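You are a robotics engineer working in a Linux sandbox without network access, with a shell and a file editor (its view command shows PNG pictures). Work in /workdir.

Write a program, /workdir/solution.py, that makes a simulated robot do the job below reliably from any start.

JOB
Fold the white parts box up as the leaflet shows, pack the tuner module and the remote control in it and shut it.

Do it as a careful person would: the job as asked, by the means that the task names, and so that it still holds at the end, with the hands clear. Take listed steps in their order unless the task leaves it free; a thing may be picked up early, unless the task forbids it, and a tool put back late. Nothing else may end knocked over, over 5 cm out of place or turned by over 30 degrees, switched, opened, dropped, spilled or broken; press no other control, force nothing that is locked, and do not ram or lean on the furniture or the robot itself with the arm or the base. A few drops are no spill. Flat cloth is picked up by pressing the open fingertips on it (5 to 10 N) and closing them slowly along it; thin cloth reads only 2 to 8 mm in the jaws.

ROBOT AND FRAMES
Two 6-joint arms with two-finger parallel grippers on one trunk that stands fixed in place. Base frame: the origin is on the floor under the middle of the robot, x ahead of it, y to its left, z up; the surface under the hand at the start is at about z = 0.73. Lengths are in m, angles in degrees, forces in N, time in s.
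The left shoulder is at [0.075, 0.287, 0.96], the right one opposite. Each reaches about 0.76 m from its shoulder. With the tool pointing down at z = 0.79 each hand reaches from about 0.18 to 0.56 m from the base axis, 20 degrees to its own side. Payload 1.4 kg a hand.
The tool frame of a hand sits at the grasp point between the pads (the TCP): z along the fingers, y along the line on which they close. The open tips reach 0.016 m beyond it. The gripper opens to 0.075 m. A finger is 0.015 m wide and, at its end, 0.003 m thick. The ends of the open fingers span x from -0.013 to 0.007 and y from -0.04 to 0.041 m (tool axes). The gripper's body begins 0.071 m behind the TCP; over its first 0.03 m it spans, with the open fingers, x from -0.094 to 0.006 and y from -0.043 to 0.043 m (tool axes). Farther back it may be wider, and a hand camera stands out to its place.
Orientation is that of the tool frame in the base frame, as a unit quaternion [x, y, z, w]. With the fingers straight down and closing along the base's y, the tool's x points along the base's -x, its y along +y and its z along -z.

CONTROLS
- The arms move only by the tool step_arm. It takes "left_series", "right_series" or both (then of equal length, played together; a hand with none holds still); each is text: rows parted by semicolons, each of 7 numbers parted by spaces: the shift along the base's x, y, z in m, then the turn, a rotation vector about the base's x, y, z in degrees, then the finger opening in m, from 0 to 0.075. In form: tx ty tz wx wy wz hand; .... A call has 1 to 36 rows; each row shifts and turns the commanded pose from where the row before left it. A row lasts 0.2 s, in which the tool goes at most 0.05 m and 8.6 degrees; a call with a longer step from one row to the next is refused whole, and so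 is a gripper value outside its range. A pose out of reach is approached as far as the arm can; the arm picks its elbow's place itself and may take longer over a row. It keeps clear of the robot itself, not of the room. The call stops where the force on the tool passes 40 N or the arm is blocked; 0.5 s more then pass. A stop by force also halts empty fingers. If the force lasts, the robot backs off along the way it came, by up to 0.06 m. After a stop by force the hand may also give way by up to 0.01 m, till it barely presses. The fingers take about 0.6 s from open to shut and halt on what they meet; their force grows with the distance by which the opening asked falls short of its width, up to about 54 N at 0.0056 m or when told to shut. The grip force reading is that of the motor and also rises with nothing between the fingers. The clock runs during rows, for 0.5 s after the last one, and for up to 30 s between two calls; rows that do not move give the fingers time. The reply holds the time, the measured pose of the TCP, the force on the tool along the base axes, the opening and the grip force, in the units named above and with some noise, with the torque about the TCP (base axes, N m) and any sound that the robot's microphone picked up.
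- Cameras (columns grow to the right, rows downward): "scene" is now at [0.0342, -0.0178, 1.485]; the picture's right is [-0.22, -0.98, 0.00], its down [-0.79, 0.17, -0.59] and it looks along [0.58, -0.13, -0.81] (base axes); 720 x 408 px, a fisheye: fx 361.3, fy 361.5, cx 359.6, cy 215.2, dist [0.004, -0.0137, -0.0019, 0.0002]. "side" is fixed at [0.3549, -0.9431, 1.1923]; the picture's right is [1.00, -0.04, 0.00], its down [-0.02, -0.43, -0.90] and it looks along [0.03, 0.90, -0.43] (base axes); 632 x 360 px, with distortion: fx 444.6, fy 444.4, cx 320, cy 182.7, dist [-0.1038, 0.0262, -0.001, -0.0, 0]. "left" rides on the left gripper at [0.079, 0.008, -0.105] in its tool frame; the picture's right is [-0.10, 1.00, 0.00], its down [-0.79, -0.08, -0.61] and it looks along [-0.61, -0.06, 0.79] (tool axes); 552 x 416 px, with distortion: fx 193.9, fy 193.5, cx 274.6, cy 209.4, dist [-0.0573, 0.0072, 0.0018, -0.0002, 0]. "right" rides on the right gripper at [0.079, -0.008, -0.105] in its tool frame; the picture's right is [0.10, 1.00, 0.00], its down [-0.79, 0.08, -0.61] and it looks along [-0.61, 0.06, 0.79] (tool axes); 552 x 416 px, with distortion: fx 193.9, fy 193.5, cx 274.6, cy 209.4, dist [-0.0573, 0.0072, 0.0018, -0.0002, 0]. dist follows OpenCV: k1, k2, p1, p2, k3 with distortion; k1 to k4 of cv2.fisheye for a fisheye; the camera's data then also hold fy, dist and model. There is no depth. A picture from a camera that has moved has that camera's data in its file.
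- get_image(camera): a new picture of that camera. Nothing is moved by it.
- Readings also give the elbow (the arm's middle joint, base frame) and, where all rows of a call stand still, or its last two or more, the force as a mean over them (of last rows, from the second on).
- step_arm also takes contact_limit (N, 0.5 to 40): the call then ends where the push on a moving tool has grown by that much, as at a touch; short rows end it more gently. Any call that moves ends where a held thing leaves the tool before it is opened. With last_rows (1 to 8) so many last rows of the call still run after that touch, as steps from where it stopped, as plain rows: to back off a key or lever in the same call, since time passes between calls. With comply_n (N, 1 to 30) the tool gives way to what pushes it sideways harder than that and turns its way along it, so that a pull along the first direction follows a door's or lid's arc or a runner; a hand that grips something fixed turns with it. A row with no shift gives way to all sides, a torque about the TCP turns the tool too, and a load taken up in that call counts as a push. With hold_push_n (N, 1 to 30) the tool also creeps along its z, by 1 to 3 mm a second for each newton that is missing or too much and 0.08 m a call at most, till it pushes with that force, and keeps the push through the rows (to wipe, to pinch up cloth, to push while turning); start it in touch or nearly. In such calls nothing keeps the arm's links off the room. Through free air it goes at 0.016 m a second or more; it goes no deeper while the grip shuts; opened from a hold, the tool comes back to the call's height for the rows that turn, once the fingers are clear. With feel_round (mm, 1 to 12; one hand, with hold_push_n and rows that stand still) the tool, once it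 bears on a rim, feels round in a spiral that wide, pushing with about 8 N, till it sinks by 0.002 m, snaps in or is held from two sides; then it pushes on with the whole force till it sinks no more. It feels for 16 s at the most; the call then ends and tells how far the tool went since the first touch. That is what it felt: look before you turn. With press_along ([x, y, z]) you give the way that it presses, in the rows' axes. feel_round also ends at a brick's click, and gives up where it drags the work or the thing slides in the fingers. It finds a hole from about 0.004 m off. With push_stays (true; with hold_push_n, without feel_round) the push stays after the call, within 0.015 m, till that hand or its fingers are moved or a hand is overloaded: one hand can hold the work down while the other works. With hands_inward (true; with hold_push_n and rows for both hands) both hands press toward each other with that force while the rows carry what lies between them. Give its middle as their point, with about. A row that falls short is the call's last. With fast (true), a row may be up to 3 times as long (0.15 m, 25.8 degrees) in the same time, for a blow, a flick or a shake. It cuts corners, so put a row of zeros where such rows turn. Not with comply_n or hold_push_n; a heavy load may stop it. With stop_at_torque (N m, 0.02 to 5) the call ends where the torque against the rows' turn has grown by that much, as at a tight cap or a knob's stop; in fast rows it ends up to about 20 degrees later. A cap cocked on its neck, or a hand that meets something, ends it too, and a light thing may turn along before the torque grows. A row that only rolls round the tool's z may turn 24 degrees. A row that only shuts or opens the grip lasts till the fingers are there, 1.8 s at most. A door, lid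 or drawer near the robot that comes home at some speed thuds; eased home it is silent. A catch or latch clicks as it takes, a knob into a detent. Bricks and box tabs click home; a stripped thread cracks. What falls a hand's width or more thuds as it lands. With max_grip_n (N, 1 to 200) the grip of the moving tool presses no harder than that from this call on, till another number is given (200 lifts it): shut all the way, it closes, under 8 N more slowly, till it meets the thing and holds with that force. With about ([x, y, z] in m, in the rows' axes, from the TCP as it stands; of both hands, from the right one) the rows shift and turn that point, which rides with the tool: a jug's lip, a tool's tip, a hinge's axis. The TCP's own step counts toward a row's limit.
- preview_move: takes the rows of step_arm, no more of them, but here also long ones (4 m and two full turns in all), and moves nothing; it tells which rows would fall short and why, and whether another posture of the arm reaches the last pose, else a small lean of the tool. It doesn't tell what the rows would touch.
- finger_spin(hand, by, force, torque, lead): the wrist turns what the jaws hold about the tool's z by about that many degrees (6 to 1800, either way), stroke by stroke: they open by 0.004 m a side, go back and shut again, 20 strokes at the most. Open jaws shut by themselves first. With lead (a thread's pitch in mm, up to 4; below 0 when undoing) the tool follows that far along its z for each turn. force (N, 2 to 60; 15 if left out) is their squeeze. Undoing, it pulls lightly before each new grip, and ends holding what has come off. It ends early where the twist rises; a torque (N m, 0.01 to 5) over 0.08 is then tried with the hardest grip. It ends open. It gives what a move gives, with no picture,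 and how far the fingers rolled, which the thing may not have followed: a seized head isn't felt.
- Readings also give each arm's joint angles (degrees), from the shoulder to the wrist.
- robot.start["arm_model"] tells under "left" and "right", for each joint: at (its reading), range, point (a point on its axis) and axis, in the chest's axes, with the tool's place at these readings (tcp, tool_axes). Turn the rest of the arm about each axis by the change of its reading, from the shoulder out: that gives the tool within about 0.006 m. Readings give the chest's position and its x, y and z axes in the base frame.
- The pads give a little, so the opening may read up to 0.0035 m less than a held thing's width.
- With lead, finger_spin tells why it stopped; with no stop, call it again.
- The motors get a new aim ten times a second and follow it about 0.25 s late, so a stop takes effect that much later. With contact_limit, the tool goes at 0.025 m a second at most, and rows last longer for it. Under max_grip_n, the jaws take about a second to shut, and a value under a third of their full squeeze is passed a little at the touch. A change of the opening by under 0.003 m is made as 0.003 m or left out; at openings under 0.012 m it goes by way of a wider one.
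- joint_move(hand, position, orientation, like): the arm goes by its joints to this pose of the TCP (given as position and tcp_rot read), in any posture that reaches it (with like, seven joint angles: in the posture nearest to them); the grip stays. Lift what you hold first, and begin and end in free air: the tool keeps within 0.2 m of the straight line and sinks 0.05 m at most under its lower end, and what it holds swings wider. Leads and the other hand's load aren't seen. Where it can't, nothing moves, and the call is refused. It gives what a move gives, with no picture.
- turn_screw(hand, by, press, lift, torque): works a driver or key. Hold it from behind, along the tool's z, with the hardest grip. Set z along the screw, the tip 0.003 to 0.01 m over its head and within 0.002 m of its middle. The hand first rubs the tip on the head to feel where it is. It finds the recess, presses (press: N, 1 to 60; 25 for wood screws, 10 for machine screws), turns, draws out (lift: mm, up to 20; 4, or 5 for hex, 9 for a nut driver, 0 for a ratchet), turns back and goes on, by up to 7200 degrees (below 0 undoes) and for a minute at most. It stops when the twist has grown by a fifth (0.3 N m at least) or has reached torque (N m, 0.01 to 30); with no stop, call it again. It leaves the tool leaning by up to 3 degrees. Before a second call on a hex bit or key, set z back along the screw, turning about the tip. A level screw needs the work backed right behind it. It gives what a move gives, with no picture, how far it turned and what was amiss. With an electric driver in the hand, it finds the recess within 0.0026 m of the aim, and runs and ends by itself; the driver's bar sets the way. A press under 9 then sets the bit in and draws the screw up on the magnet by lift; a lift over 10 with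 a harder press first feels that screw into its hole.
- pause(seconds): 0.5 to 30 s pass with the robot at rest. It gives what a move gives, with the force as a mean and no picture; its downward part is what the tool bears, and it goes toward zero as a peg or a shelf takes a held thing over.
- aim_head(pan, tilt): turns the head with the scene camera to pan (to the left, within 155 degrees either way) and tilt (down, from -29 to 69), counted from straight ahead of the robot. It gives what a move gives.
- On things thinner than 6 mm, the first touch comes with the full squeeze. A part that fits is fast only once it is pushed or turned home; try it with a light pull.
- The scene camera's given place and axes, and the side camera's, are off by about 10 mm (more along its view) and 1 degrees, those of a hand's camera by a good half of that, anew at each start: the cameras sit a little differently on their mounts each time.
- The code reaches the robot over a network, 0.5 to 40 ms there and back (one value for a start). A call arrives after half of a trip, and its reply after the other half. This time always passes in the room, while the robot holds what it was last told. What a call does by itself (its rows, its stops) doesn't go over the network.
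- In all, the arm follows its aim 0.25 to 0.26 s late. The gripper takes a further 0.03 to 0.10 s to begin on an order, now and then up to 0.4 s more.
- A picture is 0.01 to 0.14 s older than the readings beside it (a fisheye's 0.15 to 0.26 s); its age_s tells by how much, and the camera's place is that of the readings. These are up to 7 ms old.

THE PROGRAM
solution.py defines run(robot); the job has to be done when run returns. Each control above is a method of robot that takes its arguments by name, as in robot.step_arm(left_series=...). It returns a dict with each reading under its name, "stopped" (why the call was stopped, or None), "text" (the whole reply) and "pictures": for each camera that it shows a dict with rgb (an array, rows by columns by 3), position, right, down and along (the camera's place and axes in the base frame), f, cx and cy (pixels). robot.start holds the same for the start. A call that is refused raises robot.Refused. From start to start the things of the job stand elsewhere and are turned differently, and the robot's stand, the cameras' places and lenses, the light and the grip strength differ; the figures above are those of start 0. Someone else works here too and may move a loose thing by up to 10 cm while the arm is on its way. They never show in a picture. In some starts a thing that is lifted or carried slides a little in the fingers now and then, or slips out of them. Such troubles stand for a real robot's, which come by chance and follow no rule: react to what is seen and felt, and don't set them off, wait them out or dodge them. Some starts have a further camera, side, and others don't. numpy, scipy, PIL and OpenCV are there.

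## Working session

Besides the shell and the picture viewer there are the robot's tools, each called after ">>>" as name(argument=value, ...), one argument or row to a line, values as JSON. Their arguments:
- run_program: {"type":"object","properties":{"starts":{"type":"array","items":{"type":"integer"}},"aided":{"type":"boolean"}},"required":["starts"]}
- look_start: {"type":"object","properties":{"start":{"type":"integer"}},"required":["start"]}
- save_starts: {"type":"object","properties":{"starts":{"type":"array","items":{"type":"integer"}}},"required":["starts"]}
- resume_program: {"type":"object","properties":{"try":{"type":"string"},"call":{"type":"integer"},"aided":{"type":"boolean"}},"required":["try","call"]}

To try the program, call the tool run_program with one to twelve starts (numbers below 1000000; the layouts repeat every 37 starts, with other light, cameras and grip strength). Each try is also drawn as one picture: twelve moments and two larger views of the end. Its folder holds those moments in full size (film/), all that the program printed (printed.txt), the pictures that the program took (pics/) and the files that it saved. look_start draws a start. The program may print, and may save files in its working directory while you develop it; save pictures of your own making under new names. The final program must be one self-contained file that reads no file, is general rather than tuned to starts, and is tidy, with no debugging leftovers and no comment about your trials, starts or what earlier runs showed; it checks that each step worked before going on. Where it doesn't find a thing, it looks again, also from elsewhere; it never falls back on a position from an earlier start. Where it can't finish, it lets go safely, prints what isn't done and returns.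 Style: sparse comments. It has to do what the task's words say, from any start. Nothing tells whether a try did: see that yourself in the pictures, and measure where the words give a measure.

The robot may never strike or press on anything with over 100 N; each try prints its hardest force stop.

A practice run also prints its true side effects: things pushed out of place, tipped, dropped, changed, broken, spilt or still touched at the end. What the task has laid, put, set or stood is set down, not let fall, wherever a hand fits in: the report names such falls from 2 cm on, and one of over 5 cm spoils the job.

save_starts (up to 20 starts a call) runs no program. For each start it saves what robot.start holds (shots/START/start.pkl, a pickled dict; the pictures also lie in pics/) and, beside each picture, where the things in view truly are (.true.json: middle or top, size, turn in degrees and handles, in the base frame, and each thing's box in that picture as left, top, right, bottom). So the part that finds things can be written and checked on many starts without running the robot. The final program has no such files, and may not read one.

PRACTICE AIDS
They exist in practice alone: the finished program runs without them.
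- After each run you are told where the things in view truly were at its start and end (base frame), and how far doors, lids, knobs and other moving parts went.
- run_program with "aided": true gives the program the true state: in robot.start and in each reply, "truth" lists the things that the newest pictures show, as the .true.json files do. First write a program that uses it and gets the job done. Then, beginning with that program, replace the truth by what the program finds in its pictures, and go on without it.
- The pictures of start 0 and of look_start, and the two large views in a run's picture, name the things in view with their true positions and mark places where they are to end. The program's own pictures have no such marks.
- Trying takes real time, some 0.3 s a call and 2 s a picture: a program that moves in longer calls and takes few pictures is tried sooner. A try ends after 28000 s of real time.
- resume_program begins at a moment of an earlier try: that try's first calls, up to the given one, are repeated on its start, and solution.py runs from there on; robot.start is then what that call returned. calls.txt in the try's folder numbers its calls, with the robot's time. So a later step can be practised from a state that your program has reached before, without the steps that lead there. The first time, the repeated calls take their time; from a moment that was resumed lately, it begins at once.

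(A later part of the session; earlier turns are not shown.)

>>> run_program(
  starts=[37,47,49,50,55,63,68,71],
  aided=true,
)

```text
start 37: the program ran to its end; ended at 963 s after 494 calls; force stops 0; side effects: none; picture: runs/063_start37/film.png
truly, at the start (base frame, m): white parts box middle [0.469, -0.008, 0.731], turned 152.0 degrees; tuner module middle [0.459, 0.279, 0.738], turned -118.0 degrees; white parts box inside top [0.468, -0.009, 0.733], turned 152.0 degrees; remote control middle [0.363, -0.421, 0.738], turned -89.0 degrees; white parts box right side middle [0.357, 0.05, 0.731], turned to -0.0 degrees (shut 90.0, open 0.0); white parts box right lid wing middle [0.275, -0.132, 0.731], turned to 0.0 degrees (shut 90.0, open 0.0); white parts box right back ear middle [0.312, -0.036, 0.731], turned to 0.0 degrees (shut 90.0, open 0.0); white parts box lid middle [0.378, -0.182, 0.731], turned to 0.0 degrees (shut 90.0, open 0.0); white parts box lid flap middle [0.336, -0.262, 0.731], turned to -0.0 degrees (shut 90.0, open 0.0); white parts box right front ear middle [0.403, 0.137, 0.731], turned to -0.0 degrees (shut 90.0, open 0.0); white parts box back wall middle [0.422, -0.097, 0.731], turned to -0.0 degrees (shut 90.0, open 0.0); white parts box left lid wing middle [0.477, -0.237, 0.731], turned to 0.0 degrees (shut 90.0, open 0.0); white parts box front wall middle [0.515, 0.082, 0.731], turned to -0.0 degrees (shut 90.0, open 0.0); white parts box left back ear middle [0.535, -0.152, 0.731], turned to 0.0 degrees (shut 90.0, open 0.0); white parts box wall top middle [0.53, 0.11, 0.731], turned to -0.0 degrees (shut 90.0, open 0.0); white parts box inner wall middle [0.545, 0.139, 0.731], turned to -0.0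 degrees (shut 90.0, open 0.0)
truly, at the end (base frame, m): white parts box middle [0.398, 0.006, 0.731], turned 178.0 degrees; tuner module middle [0.384, 0.026, 0.741], turned -93.0 degrees; white parts box inside top [0.398, 0.004, 0.733], turned 178.0 degrees; remote control middle [0.386, -0.029, 0.741], turned -91.0 degrees; green magnet ring middle [0.338, -0.586, 0.745], turned -78.0 degrees; white parts box right front ear middle [0.333, 0.077, 0.761], turned to 89.6 degrees (shut 90.0, open 0.0); white parts box wall top middle [0.401, 0.074, 0.79], turned to 80.8 degrees (shut 90.0, open 0.0); white parts box front wall middle [0.401, 0.078, 0.761], turned to 89.6 degrees (shut 90.0, open 0.0); white parts box right back ear middle [0.329, -0.06, 0.761], turned to 89.9 degrees (shut 90.0, open 0.0); white parts box inner wall middle [0.401, 0.071, 0.762], turned to 98.4 degrees (shut 90.0, open 0.0); white parts box back wall middle [0.396, -0.067, 0.761], turned to 88.0 degrees (shut 90.0, open 0.0); white parts box lid flap middle [0.4, 0.066, 0.76], turned to 85.7 degrees (shut 90.0, open 0.0); spacer ring middle [0.438, -0.585, 0.745], turned -90.0 degrees; white parts box left front ear middle [0.468, 0.072, 0.761], turned to 89.6 degrees (shut 90.0, open 0.0); white parts box left back ear middle [0.463, -0.065, 0.761], turned to 89.9 degrees (shut 90.0, open 0.0); blue magnet ring middle [0.338, -0.652, 0.745], turned -78.0 degrees
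truly, parts that move: white parts box right side turns from 90 (shut) to 0 (open) degrees: -0 at the start, -0 to 147.5 on the way, 89.6 at the end; white parts box right lid wing turns from 90 (shut) to 0 (open) degrees: 0 at the start, 0 to 166 on the way, 98.2 at the end; white parts box right back ear turns from 90 (shut) to 0 (open) degrees: 0 at the start, -29.7 to 162.7 on the way, 89.9 at the end; white parts box lid turns from 90 (shut) to 0 (open) degrees: 0 at the start, -0.2 to 94.1 on the way, 94.1 at the end; white parts box lid flap turns from 90 (shut) to 0 (open) degrees: -0 at the start, -0 to 107.5 on the way, 85.7 at the end; white parts box right front ear turns from 90 (shut) to 0 (open) degrees: -0 at the start, -29.7 to 146 on the way, 89.6 at the end; white parts box back wall turns from 90 (shut) to 0 (open) degrees: -0 at the start, -1.2 to 90.6 on the way, 88 at the end; white parts box left lid wing turns from 90 (shut) to 0 (open) degrees: 0 at the start, 0 to 169.2 on the way, 100.1 at the end

start 47: the program ran to its end; ended at 530 s after 296 calls; force stops 4, the hardest at 43 N; side effects: none; picture: runs/063_start47/film.png
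truly, at the start (base frame, m): white parts box middle [0.457, 0.035, 0.731], turned 146.0 degrees; tuner module middle [0.327, 0.401, 0.738], turned 84.0 degrees; white parts box inside top [0.456, 0.033, 0.733], turned 146.0 degrees; remote control middle [0.605, -0.259, 0.738], turned -77.0 degrees; spacer ring middle [0.388, -0.485, 0.745], turned -90.0 degrees; green magnet ring middle [0.288, -0.486, 0.745], turned -78.0 degrees; red magnet ring middle [0.383, -0.55, 0.745], turned -105.0 degrees; blue magnet ring middle [0.288, -0.552, 0.745], turned -78.0 degrees; white parts box right front ear middle [0.408, 0.186, 0.731], turned to -0.0 degrees (shut 90.0, open 0.0); white parts box right side middle [0.353, 0.105, 0.731], turned to -0.0 degrees (shut 90.0, open 0.0); ring board middle [0.338, -0.585, 0.737], turned -90.0 degrees; green magnet ring middle [0.383, -0.618, 0.745], turned -105.0 degrees; spacer ring middle [0.293, -0.619, 0.745], turned -90.0 degrees; white parts box right back ear middle [0.298, 0.024, 0.731], turned to 0.0 degrees (shut 90.0, open 0.0); magnet carrier middle [0.528, -0.5, 0.751], turned -90.0 degrees; white parts box front wall middle [0.514, 0.118, 0.731], turned to -0.0 degrees (shut 90.0, open 0.0)
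truly, at the end (base frame, m): white parts box middle [0.407, 0.035, 0.732], turned -179.0 degrees; tuner module middle [0.327, 0.401, 0.738], turned 84.0 degrees; white parts box inside top [0.407, 0.033, 0.733], turned -179.0 degrees; remote control middle [0.605, -0.259, 0.738], turned -77.0 degrees; green magnet ring middle [0.288, -0.486, 0.745], turned -78.0 degrees; white parts box lid flap middle [0.41, -0.253, 0.731], turned to 0.0 degrees (shut 90.0, open 0.0); spacer ring middle [0.388, -0.485, 0.745], turned -90.0 degrees; white parts box right lid wing middle [0.296, -0.166, 0.732], turned to 0.1 degrees (shut 90.0, open 0.0); white parts box inner wall middle [0.405, 0.2, 0.732], turned to 0.3 degrees (shut 90.0, open 0.0); white parts box wall top middle [0.406, 0.168, 0.732], turned to 1.1 degrees (shut 90.0, open 0.0); blue magnet ring middle [0.288, -0.552, 0.745], turned -78.0 degrees; white parts box lid middle [0.409, -0.162, 0.731], turned to 0.0 degrees (shut 90.0, open 0.0); white parts box right front ear middle [0.337, 0.102, 0.763], turned to 90.3 degrees (shut 90.0, open 0.0); red magnet ring middle [0.383, -0.55, 0.745], turned -105.0 degrees; white parts box front wall middle [0.406, 0.135, 0.732], turned to 0.0 degrees (shut 90.0, open 0.0); ring board middle [0.338, -0.585, 0.737], turned -90.0 degrees
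truly, parts that move: white parts box right front ear turns from 90 (shut) to 0 (open) degrees: -0 at the start, -61.1 to 152.3 on the way, 90.3 at the end; white parts box right side turns from 90 (shut) to 0 (open) degrees: -0 at the start, -0 to 155.9 on the way, 85.7 at the end; white parts box right back ear turns from 90 (shut) to 0 (open) degrees: 0 at the start, -61 to 0.1 on the way, -23.1 at the end; white parts box front wall turns from 90 (shut) to 0 (open) degrees: -0 at the start, -0 to 0.5 on the way, 0 at the end; white parts box lid flap turns from 90 (shut) to 0 (open) degrees: -0 at the start, -0 to -0 on the way, 0 at the end; white parts box lid turns from 90 (shut) to 0 (open) degrees: -0 at the start, -0.1 to 0.2 on the way, 0 at the end; white parts box left lid wing turns from 90 (shut) to 0 (open) degrees: 0 at the start, 0 to 0.1 on the way, 0.1 at the end; white parts box right lid wing turns from 90 (shut) to 0 (open) degrees: 0 at the start, 0 to 0.1 on the way, 0.1 at the end

start 49: the program ran to its end; ended at 933 s after 463 calls; force stops 0; side effects: none; picture: runs/063_start49/film.png
truly, at the start (base frame, m): white parts box middle [0.331, 0.153, 0.731], turned -146.0 degrees; tuner module middle [0.378, 0.418, 0.738], turned 68.0 degrees; white parts box inside top [0.332, 0.151, 0.733], turned -146.0 degrees; remote control middle [0.339, -0.262, 0.738], turned -31.0 degrees; white parts box right back ear middle [0.282, 0.001, 0.731], turned to 0.0 degrees (shut 90.0, open 0.0); white parts box right lid wing middle [0.349, -0.076, 0.731], turned to 0.0 degrees (shut 90.0, open 0.0); white parts box right side middle [0.227, 0.082, 0.731], turned to -0.0 degrees (shut 90.0, open 0.0); white parts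 box back wall middle [0.388, 0.069, 0.731], turned to -0.0 degrees (shut 90.0, open 0.0); white parts box lid middle [0.442, -0.01, 0.731], turned to -0.0 degrees (shut 90.0, open 0.0); white parts box right front ear middle [0.172, 0.163, 0.731], turned to -0.0 degrees (shut 90.0, open 0.0); white parts box lid flap middle [0.493, -0.085, 0.731], turned to -0.0 degrees (shut 90.0, open 0.0); white parts box front wall middle [0.274, 0.236, 0.731], turned to -0.0 degrees (shut 90.0, open 0.0); white parts box inner wall middle [0.238, 0.289, 0.731], turned to -0.0 degrees (shut 90.0, open 0.0); white parts box left back ear middle [0.49, 0.143, 0.731], turned to 0.0 degrees (shut 90.0, open 0.0); white parts box left lid wing middle [0.537, 0.052, 0.731], turned to 0.0 degrees (shut 90.0, open 0.0); white parts box wall top middle [0.256, 0.263, 0.731], turned to -0.0 degrees (shut 90.0, open 0.0)
truly, at the end (base frame, m): white parts box middle [0.397, 0.007, 0.731], turned -179.0 degrees; tuner module middle [0.387, 0.026, 0.741], turned 88.0 degrees; white parts box inside top [0.397, 0.005, 0.733], turned -179.0 degrees; remote control middle [0.39, -0.029, 0.741], turned -90.0 degrees; spacer ring middle [0.338, -0.385, 0.745], turned -90.0 degrees; green magnet ring middle [0.238, -0.386, 0.745], turned -78.0 degrees; red magnet ring middle [0.333, -0.45, 0.745], turned -105.0 degrees; blue magnet ring middle [0.238, -0.452, 0.745], turned -78.0 degrees; ring board middle [0.288, -0.485, 0.737], turned -90.0 degrees; green magnet ring middle [0.333, -0.518, 0.745], turned -105.0 degrees; spacer ring middle [0.243, -0.519, 0.745], turned -90.0 degrees; magnet carrier middle [0.478, -0.4, 0.751], turned -90.0 degrees; yoke clamp middle [0.478, -0.48, 0.734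], turned -90.0 degrees; blue magnet ring middle [0.333, -0.584, 0.745], turned -105.0 degrees; red magnet ring middle [0.238, -0.586, 0.745], turned -78.0 degrees; white parts box wall top middle [0.396, 0.075, 0.79], turned to 80.2 degrees (shut 90.0, open 0.0)
truly, parts that move: white parts box right back ear turns from 90 (shut) to 0 (open) degrees: 0 at the start, -23.5 to 160 on the way, 91 at the end; white parts box right lid wing turns from 90 (shut) to 0 (open) degrees: 0 at the start, 0 to 169.7 on the way, 100.6 at the end; white parts box right side turns from 90 (shut) to 0 (open) degrees: -0 at the start, -0 to 146.5 on the way, 89.6 at the end; white parts box back wall turns from 90 (shut) to 0 (open) degrees: -0 at the start, -1.3 to 90.6 on the way, 88 at the end; white parts box lid turns from 90 (shut) to 0 (open) degrees: -0 at the start, -0.1 to 93.5 on the way, 93.5 at the end; white parts box right front ear turns from 90 (shut) to 0 (open) degrees: -0 at the start, -23.3 to 146.6 on the way, 89.6 at the end; white parts box lid flap turns from 90 (shut) to 0 (open) degrees: -0 at the start, -0 to 115 on the way, 86.4 at the end; white parts box front wall turns from 90 (shut) to 0 (open) degrees: -0 at the start, -0.2 to 89.9 on the way, 89.6 at the end

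start 50: the program ran to its end; ended at 1086 s after 549 calls; force stops 1, the hardest at 40 N; side effects: none; picture: runs/063_start50/film.png
truly, at the start (base frame, m): white parts box middle [0.508, 0.072, 0.731], turned 163.0 degrees; tuner module middle [0.555, 0.332, 0.738], turned -135.0 degrees; white parts box inside top [0.508, 0.071, 0.733], turned 163.0 degrees; remote control middle [0.612, -0.385, 0.738], turned 147.0 degrees; white parts box right side middle [0.388, 0.11, 0.731], turned to -0.0 degrees (shut 90.0, open 0.0); white parts box right front ear middle [0.418, 0.203, 0.731], turned to -0.0 degrees (shut 90.0, open 0.0); white parts box right lid wing middle [0.34, -0.084, 0.731], turned to 0.0 degrees (shut 90.0, open 0.0); white parts box right back ear middle [0.359, 0.017, 0.731], turned to 0.0 degrees (shut 90.0, open 0.0); white parts box lid flap middle [0.422, -0.202, 0.731], turned to -0.0 degrees (shut 90.0, open 0.0); white parts box lid middle [0.449, -0.115, 0.731], turned to -0.0 degrees (shut 90.0, open 0.0); white parts box front wall middle [0.538, 0.168, 0.731], turned to -0.0 degrees (shut 90.0, open 0.0); white parts box back wall middle [0.478, -0.024, 0.731], turned to -0.0 degrees (shut 90.0, open 0.0); white parts box wall top middle [0.548, 0.199, 0.731], turned to -0.0 degrees (shut 90.0, open 0.0); white parts box inner wall middle [0.558, 0.23, 0.731], turned to -0.0 degrees (shut 90.0, open 0.0); white parts box left lid wing middle [0.557, -0.152, 0.731], turned to 0.0 degrees (shut 90.0, open 0.0); white parts box left back ear middle [0.599, -0.059, 0.731], turned to 0.0 degrees (shut 90.0, open 0.0)
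truly, at the end (base frame, m): white parts box middle [0.446, -0.008, 0.731], turned 175.0 degrees; tuner module middle [0.433, 0.012, 0.741], turned -95.0 degrees; white parts box inside top [0.446, -0.01, 0.733], turned 175.0 degrees; remote control middle [0.424, -0.041, 0.741], turned 86.0 degrees; green magnet ring middle [0.438, -0.536, 0.745], turned -78.0 degrees; white parts box right back ear middle [0.373, -0.069, 0.761], turned to 91.8 degrees (shut 90.0, open 0.0); white parts box right front ear middle [0.385, 0.066, 0.761], turned to 89.6 degrees (shut 90.0, open 0.0); white parts box back wall middle [0.44, -0.08, 0.761], turned to 88.1 degrees (shut 90.0, open 0.0); white parts box wall top middle [0.452, 0.06, 0.79], turned to 79.7 degrees (shut 90.0, open 0.0); blue magnet ring middle [0.438, -0.602, 0.745], turned -78.0 degrees; white parts box front wall middle [0.452, 0.063, 0.761], turned to 89.6 degrees (shut 90.0, open 0.0); white parts box inner wall middle [0.452, 0.056, 0.762], turned to 99.5 degrees (shut 90.0, open 0.0); spacer ring middle [0.538, -0.535, 0.745], turned -90.0 degrees; white parts box lid flap middle [0.451, 0.052, 0.761], turned to 86.4 degrees (shut 90.0, open 0.0); white parts box left back ear middle [0.507, -0.081, 0.761], turned to 91.9 degrees (shut 90.0, open 0.0); white parts box right lid wing middle [0.358, -0.005, 0.766], turned to 101.1 degrees (shut 90.0, open 0.0)
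truly, parts that move: white parts box right side turns from 90 (shut) to 0 (open) degrees: -0 at the start, -0 to 145.9 on the way, 89.6 at the end; white parts box right front ear turns from 90 (shut) to 0 (open) degrees: -0 at the start, -21.6 to 148.1 on the way, 89.6 at the end; white parts box right lid wing turns from 90 (shut) to 0 (open) degrees: 0 at the start, 0 to 170.1 on the way, 101.1 at the end; white parts box right back ear turns from 90 (shut) to 0 (open) degrees: 0 at the start, -21.8 to 163.1 on the way, 91.8 at the end; white parts box lid flap turns from 90 (shut) to 0 (open) degrees: -0 at the start, -0 to 111.1 on the way, 86.4 at the end; white parts box lid turns from 90 (shut) to 0 (open) degrees: -0 at the start, -0.1 to 93.5 on the way, 93.5 at the end; white parts box front wall turns from 90 (shut) to 0 (open) degrees: -0 at the start, -0.2 to 89.9 on the way, 89.6 at the end; white parts box back wall turns from 90 (shut) to 0 (open) degrees: -0 at the start, -1.2 to 90.6 on the way, 88.1 at the end

start 55: the program ran to its end; ended at 1046 s after 541 calls; force stops 0; side effects: none; picture: runs/063_start55/film.png
truly, at the start (base frame, m): white parts box middle [0.503, 0.069, 0.731], turned -166.0 degrees; tuner module middle [0.682, 0.457, 0.738], turned -112.0 degrees; white parts box inside top [0.503, 0.067, 0.733], turned -166.0 degrees; remote control middle [0.593, -0.29, 0.738], turned 64.0 degrees; green magnet ring middle [0.438, -0.486, 0.745], turned -78.0 degrees; blue magnet ring middle [0.438, -0.552, 0.745], turned -78.0 degrees; spacer ring middle [0.443, -0.619, 0.745], turned -90.0 degrees; ring board middle [0.488, -0.585, 0.737], turned -90.0 degrees; spacer ring middle [0.538, -0.485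, 0.745], turned -90.0 degrees; red magnet ring middle [0.533, -0.55, 0.745], turned -105.0 degrees; red magnet ring middle [0.438, -0.686, 0.745], turned -78.0 degrees; green magnet ring middle [0.533, -0.618, 0.745], turned -105.0 degrees; blue magnet ring middle [0.533, -0.684, 0.745], turned -105.0 degrees; magnet carrier middle [0.678, -0.5, 0.751], turned -90.0 degrees; yoke clamp middle [0.678, -0.58, 0.734], turned -90.0 degrees; white parts box inner wall middle [0.464, 0.229, 0.731], turned to -0.0 degrees (shut 90.0, open 0.0)
truly, at the end (base frame, m): white parts box middle [0.411, -0.001, 0.731], turned 179.0 degrees; tuner module middle [0.394, 0.019, 0.741], turned -92.0 degrees; white parts box inside top [0.411, -0.002, 0.733], turned 179.0 degrees; remote control middle [0.388, -0.036, 0.741], turned 89.0 degrees; green magnet ring middle [0.438, -0.486, 0.745], turned -78.0 degrees; blue magnet ring middle [0.438, -0.552, 0.745], turned -78.0 degrees; white parts box right front ear middle [0.345, 0.069, 0.761], turned to 89.6 degrees (shut 90.0, open 0.0); white parts box right back ear middle [0.342, -0.066, 0.761], turned to 93.0 degrees (shut 90.0, open 0.0); white parts box wall top middle [0.412, 0.068, 0.79], turned to 81.1 degrees (shut 90.0, open 0.0); spacer ring middle [0.538, -0.485, 0.745], turned -90.0 degrees; white parts box back wall middle [0.409, -0.073, 0.761], turned to 88.2 degrees (shut 90.0, open 0.0); white parts box front wall middle [0.412, 0.071, 0.761], turned to 89.6 degrees (shut 90.0, open 0.0); white parts box inner wall middle [0.412, 0.064, 0.762], turned to 98.2 degrees (shut 90.0, open 0.0); white parts box lid flap middle [0.412, 0.06, 0.761], turned to 86.6 degrees (shut 90.0, open 0.0); spacer ring middle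 [0.443, -0.619, 0.745], turned -90.0 degrees; red magnet ring middle [0.533, -0.55, 0.745], turned -105.0 degrees
truly, parts that move: white parts box inner wall turns from 90 (shut) to 0 (open) degrees: -0 at the start, -0 to 109.2 on the way, 98.2 at the end; white parts box right front ear turns from 90 (shut) to 0 (open) degrees: -0 at the start, -28.1 to 146.9 on the way, 89.6 at the end; white parts box wall top turns from 90 (shut) to 0 (open) degrees: -0 at the start, -0 to 96.8 on the way, 81.1 at the end; white parts box right lid wing turns from 90 (shut) to 0 (open) degrees: 0 at the start, 0 to 170.5 on the way, 99.6 at the end; white parts box front wall turns from 90 (shut) to 0 (open) degrees: -0 at the start, -0.1 to 89.9 on the way, 89.6 at the end; white parts box lid flap turns from 90 (shut) to 0 (open) degrees: -0 at the start, -0 to 114.1 on the way, 86.6 at the end; white parts box right back ear turns from 90 (shut) to 0 (open) degrees: 0 at the start, -28.1 to 163.4 on the way, 93 at the end; white parts box back wall turns from 90 (shut) to 0 (open) degrees: -0 at the start, -1.2 to 90.6 on the way, 88.2 at the end

start 63: the program ran to its end; ended at 1083 s after 547 calls; force stops 0; side effects: none; picture: runs/063_start63/film.png
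truly, at the start (base frame, m): white parts box middle [0.421, 0.024, 0.731], turned 170.0 degrees; tuner module middle [0.43, 0.408, 0.738], turned 99.0 degrees; white parts box inside top [0.42, 0.022, 0.733], turned 170.0 degrees; remote control middle [0.637, -0.319, 0.738], turned 6.0 degrees; green magnet ring middle [0.338, -0.536, 0.745], turned -78.0 degrees; white parts box right front ear middle [0.313, 0.141, 0.731], turned to -0.0 degrees (shut 90.0, open 0.0); spacer ring middle [0.438, -0.535, 0.745], turned -90.0 degrees; blue magnet ring middle [0.338, -0.602, 0.745], turned -78.0 degrees; white parts box wall top middle [0.443, 0.155, 0.731], turned to -0.0 degrees (shut 90.0, open 0.0); white parts box front wall middle [0.438, 0.124, 0.731], turned to -0.0 degrees (shut 90.0, open 0.0); white parts box inner wall middle [0.448, 0.187, 0.731], turned to -0.0 degrees (shut 90.0, open 0.0); red magnet ring middle [0.433, -0.6, 0.745], turned -105.0 degrees; white parts box right side middle [0.297, 0.045, 0.731], turned to -0.0 degrees (shut 90.0, open 0.0); ring board middle [0.388, -0.635, 0.737], turned -90.0 degrees; spacer ring middle [0.343, -0.669, 0.745], turned -90.0 degrees; green magnet ring middle [0.433, -0.668, 0.745], turned -105.0 degrees
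truly, at the end (base frame, m): white parts box middle [0.385, 0.005, 0.731], turned -179.0 degrees; tuner module middle [0.372, 0.022, 0.741], turned 92.0 degrees; white parts box inside top [0.385, 0.003, 0.733], turned -179.0 degrees; remote control middle [0.375, -0.031, 0.741], turned 91.0 degrees; green magnet ring middle [0.338, -0.536, 0.745], turned -78.0 degrees; spacer ring middle [0.438, -0.535, 0.745], turned -90.0 degrees; white parts box wall top middle [0.384, 0.073, 0.79], turned to 79.7 degrees (shut 90.0, open 0.0); white parts box right front ear middle [0.317, 0.072, 0.761], turned to 89.6 degrees (shut 90.0, open 0.0); white parts box right back ear middle [0.319, -0.064, 0.761], turned to 90.8 degrees (shut 90.0, open 0.0); white parts box front wall middle [0.384, 0.077, 0.761], turned to 89.6 degrees (shut 90.0, open 0.0); blue magnet ring middle [0.338, -0.602, 0.745], turned -78.0 degrees; white parts box inner wall middle [0.384, 0.069, 0.762], turned to 99.4 degrees (shut 90.0, open 0.0); white parts box back wall middle [0.386, -0.068, 0.761], turned to 88.0 degrees (shut 90.0, open 0.0); white parts box lid flap middle [0.384, 0.065, 0.763], turned to 87.1 degrees (shut 90.0, open 0.0); red magnet ring middle [0.433, -0.6, 0.745], turned -105.0 degrees; white parts box left front ear middle [0.452, 0.074, 0.761], turned to 89.6 degrees (shut 90.0, open 0.0)
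truly, parts that move: white parts box right front ear turns from 90 (shut) to 0 (open) degrees: -0 at the start, -26.3 to 145.1 on the way, 89.6 at the end; white parts box wall top turns from 90 (shut) to 0 (open) degrees: -0 at the start, -0 to 96.8 on the way, 79.7 at the end; white parts box front wall turns from 90 (shut) to 0 (open) degrees: -0 at the start, -0.1 to 90 on the way, 89.6 at the end; white parts box inner wall turns from 90 (shut) to 0 (open) degrees: -0 at the start, -0 to 108.7 on the way, 99.4 at the end; white parts box right side turns from 90 (shut) to 0 (open) degrees: -0 at the start, -0 to 147.6 on the way, 89.4 at the end; white parts box lid flap turns from 90 (shut) to 0 (open) degrees: -0 at the start, -0 to 110.9 on the way, 87.1 at the end; white parts box right lid wing turns from 90 (shut) to 0 (open) degrees: 0 at the start, 0 to 171.1 on the way, 102.3 at the end; white parts box lid turns from 90 (shut) to 0 (open) degrees: -0 at the start, -0.2 to 92.8 on the way, 92.8 at the end

start 68: the program ran to its end; ended at 1047 s after 520 calls; force stops 0; side effects: none; picture: runs/063_start68/film.png
truly, at the start (base frame, m): white parts box middle [0.36, 0.183, 0.731], turned -3.0 degrees; tuner module middle [0.36, 0.568, 0.738], turned 130.0 degrees; white parts box inside top [0.36, 0.185, 0.733], turned -3.0 degrees; remote control middle [0.3, -0.132, 0.738], turned 57.0 degrees; white parts box inner wall middle [0.35, 0.019, 0.731], turned to -0.0 degrees (shut 90.0, open 0.0); white parts box wall top middle [0.352, 0.05, 0.731], turned to -0.0 degrees (shut 90.0, open 0.0); white parts box left front ear middle [0.229, 0.093, 0.731], turned to -0.0 degrees (shut 90.0, open 0.0); white parts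 box front wall middle [0.354, 0.083, 0.731], turned to -0.0 degrees (shut 90.0, open 0.0); white parts box left side middle [0.235, 0.191, 0.731], turned to 0.0 degrees (shut 90.0, open 0.0); white parts box left back ear middle [0.241, 0.288, 0.731], turned to 0.0 degrees (shut 90.0, open 0.0); white parts box right front ear middle [0.48, 0.078, 0.731], turned to -0.0 degrees (shut 90.0, open 0.0); white parts box back wall middle [0.366, 0.284, 0.731], turned to -0.0 degrees (shut 90.0, open 0.0); white parts box left lid wing middle [0.259, 0.389, 0.731], turned to 0.0 degrees (shut 90.0, open 0.0); white parts box lid middle [0.372, 0.379, 0.731], turned to -0.0 degrees (shut 90.0, open 0.0); white parts box right side middle [0.486, 0.176, 0.731], turned to -0.0 degrees (shut 90.0, open 0.0); white parts box lid flap middle [0.377, 0.47, 0.731], turned to -0.0 degrees (shut 90.0, open 0.0)
truly, at the end (base frame, m): white parts box middle [0.4, 0.027, 0.731], turned 1.0 degrees; white parts box inside top [0.4, 0.028, 0.733], turned 1.0 degrees; remote control middle [0.395, 0.059, 0.741], turned 91.0 degrees; green magnet ring middle [0.288, -0.386, 0.745], turned -78.0 degrees; spacer ring middle [0.388, -0.385, 0.745], turned -90.0 degrees; blue magnet ring middle [0.288, -0.452, 0.745], turned -78.0 degrees; red magnet ring middle [0.383, -0.45, 0.745], turned -105.0 degrees; ring board middle [0.338, -0.485, 0.737], turned -90.0 degrees; spacer ring middle [0.293, -0.519, 0.745], turned -90.0 degrees; green magnet ring middle [0.383, -0.518, 0.745], turned -105.0 degrees; white parts box left back ear middle [0.332, 0.094, 0.761], turned to 89.8 degrees (shut 90.0, open 0.0); magnet carrier middle [0.528, -0.4, 0.751], turned -90.0 degrees; red magnet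 ring middle [0.288, -0.586, 0.745], turned -78.0 degrees; white parts box back wall middle [0.399, 0.099, 0.761], turned to 88.0 degrees (shut 90.0, open 0.0); blue magnet ring middle [0.383, -0.584, 0.745], turned -105.0 degrees; white parts box right back ear middle [0.467, 0.096, 0.761], turned to 89.9 degrees (shut 90.0, open 0.0)
truly, parts that move: white parts box inner wall turns from 90 (shut) to 0 (open) degrees: -0 at the start, -1.4 to 110.3 on the way, 98.7 at the end; white parts box wall top turns from 90 (shut) to 0 (open) degrees: -0 at the start, -0.1 to 96.3 on the way, 80.5 at the end; white parts box left front ear turns from 90 (shut) to 0 (open) degrees: -0 at the start, -20.9 to 148.9 on the way, 89.6 at the end; white parts box front wall turns from 90 (shut) to 0 (open) degrees: -0 at the start, -0.1 to 90 on the way, 89.6 at the end; white parts box left side turns from 90 (shut) to 0 (open) degrees: 0 at the start, 0 to 145.6 on the way, 89.6 at the end; white parts box left back ear turns from 90 (shut) to 0 (open) degrees: 0 at the start, -21.1 to 162.6 on the way, 89.8 at the end; white parts box right front ear turns from 90 (shut) to 0 (open) degrees: -0 at the start, -26.6 to 152.1 on the way, 89.6 at the end; white parts box back wall turns from 90 (shut) to 0 (open) degrees: -0 at the start, -0.9 to 90.5 on the way, 88 at the end

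start 71: the program ran to its end; ended at 1067 s after 552 calls; force stops 1, the hardest at 40 N; side effects: none; picture: runs/063_start71/film.png
truly, at the start (base frame, m): white parts box middle [0.309, 0.012, 0.731], turned -26.0 degrees; tuner module middle [0.259, 0.376, 0.738], turned -97.0 degrees; white parts box inside top [0.31, 0.014, 0.733], turned -26.0 degrees; remote control middle [0.366, -0.325, 0.738], turned -78.0 degrees; white parts box right front ear middle [0.378, -0.131, 0.731], turned to -0.0 degrees (shut 90.0, open 0.0); white parts box right side middle [0.421, -0.044, 0.731], turned to -0.0 degrees (shut 90.0, open 0.0); white parts box front wall middle [0.264, -0.078, 0.731], turned to -0.0 degrees (shut 90.0, open 0.0); white parts box wall top middle [0.25, -0.107, 0.731], turned to -0.0 degrees (shut 90.0, open 0.0); white parts box left lid wing middle [0.296, 0.241, 0.731], turned to 0.0 degrees (shut 90.0, open 0.0); white parts box lid middle [0.396, 0.188, 0.731], turned to -0.0 degrees (shut 90.0, open 0.0); white parts box inner wall middle [0.235, -0.136, 0.731], turned to -0.0 degrees (shut 90.0, open 0.0); white parts box back wall middle [0.354, 0.102, 0.731], turned to -0.0 degrees (shut 90.0, open 0.0); white parts box left back ear middle [0.24, 0.155, 0.731], turned to 0.0 degrees (shut 90.0, open 0.0); white parts box lid flap middle [0.437, 0.269, 0.731], turned to -0.0 degrees (shut 90.0, open 0.0); white parts box right lid wing middle [0.5, 0.14, 0.731], turned to 0.0 degrees (shut 90.0, open 0.0); white parts box right back ear middle [0.465, 0.044, 0.731], turned to 0.0 degrees (shut 90.0, open 0.0)
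truly, at the end (base frame, m): white parts box middle [0.399, -0.009, 0.731], turned 2.0 degrees; tuner module middle [0.385, -0.031, 0.741], turned -92.0 degrees; white parts box inside top [0.399, -0.008, 0.733], turned 2.0 degrees; remote control middle [0.389, 0.024, 0.741], turned -89.0 degrees; white parts box left front ear middle [0.334, -0.08, 0.761], turned to 89.6 degrees (shut 90.0, open 0.0); spacer ring middle [0.338, -0.585, 0.745], turned -90.0 degrees; white parts box wall top middle [0.401, -0.078, 0.79], turned to 80.3 degrees (shut 90.0, open 0.0); green magnet ring middle [0.238, -0.586, 0.745], turned -78.0 degrees; white parts box front wall middle [0.402, -0.081, 0.761], turned to 89.6 degrees (shut 90.0, open 0.0); white parts box inner wall middle [0.401, -0.074, 0.762], turned to 98.9 degrees (shut 90.0, open 0.0); white parts box left back ear middle [0.329, 0.055, 0.761], turned to 91.6 degrees (shut 90.0, open 0.0); white parts box lid flap middle [0.401, -0.07, 0.761], turned to 86.2 degrees (shut 90.0, open 0.0); white parts box back wall middle [0.396, 0.063, 0.761], turned to 88.1 degrees (shut 90.0, open 0.0); white parts box right front ear middle [0.469, -0.075, 0.761], turned to 89.6 degrees (shut 90.0, open 0.0); red magnet ring middle [0.333, -0.65, 0.745], turned -105.0 degrees; white parts box right back ear middle [0.463, 0.061, 0.761], turned to 91.6 degrees (shut 90.0, open 0.0)
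truly, parts that move: white parts box right front ear turns from 90 (shut) to 0 (open) degrees: -0 at the start, -19.9 to 148 on the way, 89.6 at the end; white parts box right side turns from 90 (shut) to 0 (open) degrees: -0 at the start, -0 to 145.3 on the way, 89.6 at the end; white parts box front wall turns from 90 (shut) to 0 (open) degrees: -0 at the start, -0.1 to 90 on the way, 89.6 at the end; white parts box wall top turns from 90 (shut) to 0 (open) degrees: -0 at the start, -0.1 to 96.9 on the way, 80.3 at the end; white parts box left lid wing turns from 90 (shut) to 0 (open) degrees: 0 at the start, 0 to 167.9 on the way, 99.6 at the end; white parts box lid turns from 90 (shut) to 0 (open) degrees: -0 at the start, -0.3 to 93.7 on the way, 93.7 at the end; white parts box inner wall turns from 90 (shut) to 0 (open) degrees: -0 at the start, -1.5 to 109.2 on the way, 98.9 at the end; white parts box back wall turns from 90 (shut) to 0 (open) degrees: -0 at the start, -0.3 to 90.5 on the way, 88.1 at the end
```

```bash
cd /workdir && ls runs | tail -9 && cp -r src /tmp/src_063 && cat > tools/sum.sh <<'E'
#!/bin/bash
# the unusual lines of each log of a run
for d in /workdir/runs/$1_*; do echo "-- ${d##*/}"; grep -E "Trying|Stopped|>>|ROUTE|packed|END|Trace|Error|folded" $d/log.txt | grep -v "heard: click, click" | cut -c1-${2:-200}; done
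E
chmod +x tools/sum.sh; tools/sum.sh 063 230
```

```text
062_start71
063_start37
063_start47
063_start49
063_start50
063_start55
063_start63
063_start68
063_start71
-- 063_start37
444 packed True 15 -19 11 |
464 packed True 11 35 11 |
The box is folded, packed and shut.
494 END {Rside: 89.6, Rwing: 98.2, RBear: 89.9, lid: 94.1, flap: 85.7, RFear: 89.6, back: 88.0, Lwing: 100.1, front: 89.6, LBear: 89.9, top: 80.8, inner: 98.4, Lside: 89.6, LFear: 89.6} real 1607 cpu 48 |
-- 063_start47
   146 >> ['stopped in row 11 (left hand): the force on the tool passed its limit at 40 N (the readings are from after the stop); the commanded pose is now the measured one'] ['1 1 -1', '0 -1 2']
Trying again to fold in the right front ear: a move was cut short: stopped in row 11 (left hand): the force on the tool passed its limit at 40 N (the readings are from after the stop); the commanded pose is now the measured one.
   182 >> ['stopped in row 12 (right hand): the force on the tool passed its limit at 43 N (the readings are from after the stop); the commanded pose is now the measured one'] ['2 -1 0', '1 -0 4']
Trying again to fold in the right back ear: a move was cut short: stopped in row 12 (right hand): the force on the tool passed its limit at 43 N (the readings are from after the stop); the commanded pose is now the measured one.
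   201 >> ["right hand out of reach, approached as far as the arm can: row 7 (row 7: the arm would meet the robot's body; short by 0.01 m and 0.0 degrees)"] 
Trying again to fold in the right back ear: a move was cut short: out of reach.
   203 >> ["stopped in row 5 (right hand): the arm was blocked (arm near the robot's body); the commanded pose is now the measured one"] ['2 -1 0', '-1 -1 2']
   222 >> ["right hand out of reach, approached as far as the arm can: row 8 (row 8: the arm would meet the robot's body; short by 0.014 m and 0.0 degrees)"] 
Trying again to fold in the right back ear: a move was cut short: out of reach.
   224 >> ["stopped in row 5 (right hand): the arm was blocked (arm near the robot's body); the commanded pose is now the measured one"] ['2 -1 0', '0 -0 2']
   243 >> ['stopped in row 11 (right hand): the force on the tool passed its limit at 40 N (the readings are from after the stop); the commanded pose is now the measured one'] ['3 -2 1', '-0 0 2']
Trying again to fold in the right back ear: a move was cut short: stopped in row 11 (right hand): the force on the tool passed its limit at 40 N (the readings are from after the stop); the commanded pose is now the measured one.
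   262 >> ["right hand out of reach, approached as far as the arm can: row 7 (row 7: the arm would meet the robot's body; short by 0.01 m and 0.0 degrees)"] 
Trying again to fold in the right back ear: a move was cut short: out of reach.
   282 >> ['stopped in row 13 (right hand): the force on the tool passed its limit at 40 N (the readings are from after the stop); the commanded pose is now the measured one'] ['3 -1 0', '0 -2 9']
Trying again to fold in the right back ear: a move was cut short: stopped in row 13 (right hand): the force on the tool passed its limit at 40 N (the readings are from after the stop); the commanded pose is now the measured one.
Stopped, as it failed to fold in the right back ear. Not done: fold in the right back ear, fold in the left front ear, fold in the left back ear, bend the top of the front wall, roll the front wall over the ears, bend up the right
296 END {RFear: 90.3, Rside: 85.7, RBear: -23.1, front: 0.0, flap: 0.0, lid: 0.0, Lwing: 0.1, Rwing: 0.1, back: -0.0, top: 1.1, Lside: 84.1, LBear: -3.7, inner: 0.3, LFear: -3.4} real 779 cpu 32 |
-- 063_start49
413 packed True 10 -19 11 | inner 99
433 packed True 9 35 11 |
The box is folded, packed and shut.
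463 END {RBear: 91.0, Rwing: 100.6, Rside: 89.6, back: 88.0, lid: 93.5, RFear: 89.6, flap: 86.4, front: 89.6, inner: 99.0, LBear: 91.1, Lwing: 101.0, top: 80.2, LFear: 89.6, Lside: 89.6} real 1471 cpu 57 |
-- 063_start50
   33 >> ['stopped in row 12 (right hand): the force on the tool passed its limit at 40 N (the readings are from after the stop); the commanded pose is now the measured one'] ['0 0 -1', '5 3 1']
   332 ROUTE left gaps 32 169 -11 at [27  0 25] of 28
   333 >> ['left hand out of reach, approached as far as the arm can: row 22 (row 22: the arm would meet the other arm; short by 0.03 m and 6.0 degrees)'] 
Trying again to crease the right wing: a move was cut short: out of reach.
   358 >> ['left hand out of reach, approached as far as the arm can: row 1 (row 1: the arm would meet the other arm; short by 0.011 m and 0.0 degrees)'] 
Trying again to crease the right wing: a move was cut short: out of reach.
491 packed True 14 -14 11 |
519 packed True 18 35 11 |
The box is folded, packed and shut.
549 END {Rside: 89.6, RFear: 89.6, Rwing: 101.1, RBear: 91.8, flap: 86.4, lid: 93.5, front: 89.6, back: 88.1, top: 79.7, inner: 99.5, Lwing: 101.4, LBear: 91.9, Lside: 89.6, LFear: 89.6} real 1700 cpu 50 |
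-- 063_start55
Trying again to pack the tuner module: the left hand does not reach its aim.
463 packed True 16 -20 11 |
   477 >> ['stopped in row 4 (right hand): the held thing left the tool; the commanded pose is now the measured one'] ['0 0 -1', '-0 -0 0']
Trying again to pack the remote control: a move was cut short: stopped in row 4 (right hand): the held thing left the tool; the commanded pose is now the measured one.
511 packed True 22 35 11 |
The box is folded, packed and shut.
541 END {inner: 98.2, RFear: 89.6, top: 81.1, Rwing: 99.6, front: 89.6, flap: 86.6, RBear: 93.0, back: 88.2, Lside: 89.6, LBear: 93.1, LFear: 89.6, Rside: 89.6, lid: 93.3, Lwing: 100.5} real 1713 cpu 56 |
-- 063_start63
457 packed True 14 -16 11 |
Trying again to pack the remote control: the remote control is not where it was.
518 packed True 12 36 11 |
The box is folded, packed and shut.
547 END {RFear: 89.6, top: 79.7, front: 89.6, inner: 99.4, Rside: 89.4, flap: 87.1, Rwing: 102.3, lid: 92.8, Lwing: 102.9, RBear: 90.8, back: 88.0, LBear: 90.9, Lside: 89.4, LFear: 89.6} real 1820 cpu 53 |
-- 063_start68
436 packed True -9 -14 11 |
490 packed True -5 33 11 |
The box is folded, packed and shut.
520 END {inner: 98.7, top: 80.5, LFear: 89.6, front: 89.6, Lside: 89.6, LBear: 89.8, RFear: 89.6, back: 88.0, Lwing: 99.5, lid: 93.8, Rside: 89.6, flap: 86.1, RBear: 89.9, Rwing: 98.5} real 1716 cpu 49 |
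-- 063_start71
   261 >> ['stopped in row 12 (right hand): the held thing left the tool; the commanded pose is now the measured one'] ['1 0 -0', '0 0 1']
   356 >> ['stopped in row 3 (left hand): the force on the tool passed its limit at 40 N (the readings are from after the stop); the commanded pose is now the measured one'] ['-0 -0 0', '-1 -0 0']
502 packed True -15 -13 11 |
522 packed True -9 34 11 |
The box is folded, packed and shut.
552 END {RFear: 89.6, Rside: 89.6, front: 89.6, top: 80.3, Lwing: 99.6, lid: 93.7, inner: 98.9, back: 88.1, LBear: 91.6, flap: 86.2, Rwing: 98.7, RBear: 91.6, Lside: 89.6, LFear: 89.6} real 1704 cpu 51 |
```

```bash
cd /workdir && cut -c1-170 runs/063_start47/log.txt | grep -v "pinch from" | awk '/VISION/{k=$NF; if(k==last && $4=="True") next; last=k} {print}' | head -64
```

```text
   4 VISION scene True 0.87 1.7 9.8 0.2 {}
7 table ((200.0), (650.0)) |
   7 SEEN tuner  scene True 0.82 at 332 395 err -6 5 -3 z 0 tilt 0
   7 SEEN remote scene True 0.70 at 594 -272 err -14 -10 -2 z 0 tilt 0
7 == bend up the right side (right, 45, 1, 12) 1.20 at 455 23 144 |
46 == crease the right side (left, 0, -90, 5, 0) (right, -55 50 3, -90, 10, -45) 1.00 at 443 18 145 |
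55 pressed | l tip 57 1 29 err -2 1 -0 F -4 0 -14 g 0.0 | RFear -38 Rside 150 RBear -38
56 up | l tip 118 -0 90 err 1 -0 0 F 1 -1 4 g 0.0 | RFear -17 Rside 88 RBear -17
   58 VISION left True 0.76 -8.1 -17.3 -1.8 {'RFear': '-8/-17', 'Rside': '78/88', 'RBear': '-8/-17'}
60 == crease the right side (left, 0, 90, 5, 0) (right, -55 50 3, -90, 25, -90) 1.00 at 448 16 144 |
69 pressed | l tip 54 3 23 err -4 3 -6 F -3 -0 -11 g 0.0 | RFear -61 Rside 156 RBear -61 | box moved -1 -3 0 tilt 0
70 up | l tip 116 -1 90 err -1 -1 -0 F 0 1 3 g 0.0 | RFear -30 Rside 92 RBear -30
   72 VISION left True 0.75 -7.4 -17.2 -2.0 {'RFear': '-10/-30', 'Rside': '82/92', 'RBear': '-8/-30'}
74 SHIFT 449 15 144 -> 398 20 179 left (right side, 0, -1, 0, 1) 0.6 |
   78 VISION left True 0.76 -6.6 -18.0 -2.1 {'RFear': '-15/-30', 'RBear': '-16/-30'}
80 shifted | l tip 97 -0 35 err -1 -0 -1 F 0 0 1 g 2.3 | Rside 87 | box moved -53 6 35 tilt 0
   83 VISION left True 0.83 -5.0 -16.2 -2.4 {}
83 == bend up the left side (left, 45, 1, 25) 1.19 at 398 22 179 |
   116 VISION left False 0.58 0.5 -15.7 -3.1 {}
123 == crease the left side (left, 0, 45, -10, -25) (right, 50 100 3, -90, 10, -90) 1.00 at 394 16 178 |
133 pressed | l tip -60 -5 22 err -2 -5 -7 F 4 0 -11 g 0.0 | Lside 144 LBear -16 LFear -16
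134 up | l tip -117 -1 84 err 2 -1 -6 F 0 -1 3 g 0.0 | Lside 84 LBear -4 LFear -4
138 == fold in the right front ear (left, -1, 41, 3, 0) (right, 0 50 3, -50, 10, -90) 1.00 at 395 16 179 |
   146 >> ['stopped in row 11 (left hand): the force on the tool passed its limit at 40 N (the readings are from after the stop); the commanded pose is now the measured o
Trying again to fold in the right front ear: a move was cut short: stopped in row 11 (left hand): the force on the tool passed its limit at 40 N (the readings are from af
156 == fold in the right front ear (left, 1, 15, 3, -20) (right, 0 50 3, -50, 10, -90) 1.00 at 397 14 178 | RFear -24 | box moved 3 -2 -1 tilt 0
   164 VISION left True 0.70 -5.5 -20.3 -2.6 {'RFear': '-18/-24'}
165 cracked | l tip 53 -81 23 err -6 5 2 F 0 1 -1 g 44.9 | RFear 73
167 top | l tip 77 -38 20 err 0 -5 -4 F -0 2 -2 g 27.3 | RFear 152 Rside 82
169 up | l tip 31 -94 82 err -0 -1 -3 F 0 -0 1 g 57.4 | RFear 90
   171 VISION left True 0.74 -6.6 -18.1 -1.6 {}
173 == fold in the right back ear (right, -1, 41, 3, 0) (left, 0 -50 3, 90, 10, 90) 1.00 at 397 15 178 |
   182 >> ['stopped in row 12 (right hand): the force on the tool passed its limit at 43 N (the readings are from after the stop); the commanded pose is now the measured 
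Trying again to fold in the right back ear: a move was cut short: stopped in row 12 (right hand): the force on the tool passed its limit at 43 N (the readings are from af
192 == fold in the right back ear (right, -1, 30, 12, 0) (left, 0 -50 3, 50, 10, 90) 1.00 at 398 14 178 | RBear -23
   201 >> ["right hand out of reach, approached as far as the arm can: row 7 (row 7: the arm would meet the robot's body; short by 0.01 m and 0.0 degrees)"] 
Trying again to fold in the right back ear: a move was cut short: out of reach.
   203 >> ["stopped in row 5 (right hand): the arm was blocked (arm near the robot's body); the commanded pose is now the measured one"] ['2 -1 0', '-1 -1 2']
213 == fold in the right back ear (right, -1, 41, 12, 0) (left, 0 -50 3, 50, 10, 90) 1.00 at 398 13 178 | Rside 80 | box moved 3 -1 -1 tilt 0
   222 >> ["right hand out of reach, approached as far as the arm can: row 8 (row 8: the arm would meet the robot's body; short by 0.014 m and 0.0 degrees)"] 
Trying again to fold in the right back ear: a move was cut short: out of reach.
   224 >> ["stopped in row 5 (right hand): the arm was blocked (arm near the robot's body); the commanded pose is now the measured one"] ['2 -1 0', '0 -0 2']
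   234 VISION scene True 0.74 -8.5 -22.0 -1.9 {'RBear': '-17/-23'}
234 == fold in the right back ear (right, -1, 41, 3, -20) (left, 0 -50 3, 50, 10, 90) 1.00 at 399 13 178 | Rside 83
   238 VISION left True 0.87 -8.4 -22.1 -1.9 {}
   243 >> ['stopped in row 11 (right hand): the force on the tool passed its limit at 40 N (the readings are from after the stop); the commanded pose is now the measured 
Trying again to fold in the right back ear: a move was cut short: stopped in row 11 (right hand): the force on the tool passed its limit at 40 N (the readings are from af
   253 VISION scene True 0.75 -8.2 -22.3 -2.9 {'RBear': '-17/-23'}
253 == fold in the right back ear (right, -1, 41, 3, 20) (left, 0 -50 3, 90, 10, 90) 1.00 at 399 13 178 |
   257 VISION left True 0.85 -8.2 -22.2 -2.9 {}
   262 >> ["right hand out of reach, approached as far as the arm can: row 7 (row 7: the arm would meet the robot's body; short by 0.01 m and 0.0 degrees)"] 
Trying again to fold in the right back ear: a move was cut short: out of reach.
   273 VISION scene True 0.77 -8.1 -22.2 -2.9 {'RBear': '-13/-23'}
273 == fold in the right back ear (right, -1, 30, 12, -20) (left, 0 -50 3, 50, 10, 90) 1.00 at 399 13 178 | Rside 86
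   277 VISION left True 0.86 -7.9 -22.4 -2.9 {'RBear': '-18/-23'}
   281 VISION right True 0.79 -7.9 -22.4 -2.9 {}
   282 >> ['stopped in row 13 (right hand): the force on the tool passed its limit at 40 N (the readings are from after the stop); the commanded pose is now the measured 
Trying again to fold in the right back ear: a move was cut short: stopped in row 13 (right hand): the force on the tool passed its limit at 40 N (the readings are from af
   292 VISION scene True 0.80 -7.8 -22.4 -2.9 {'RBear': '-17/-23'}
Stopped, as it failed to fold in the right back ear. Not done: fold in the right back ear, fold in the left front ear, fold in the left back ear, bend the top of the fron
296 END {RFear: 90.3, Rside: 85.7, RBear: -23.1, front: 0.0, flap: 0.0, lid: 0.0, Lwing: 0.1, Rwing: 0.1, back: -0.0, top: 1.1, Lside: 84.1, LBear: -3.7, inner: 0.3, LFea
```

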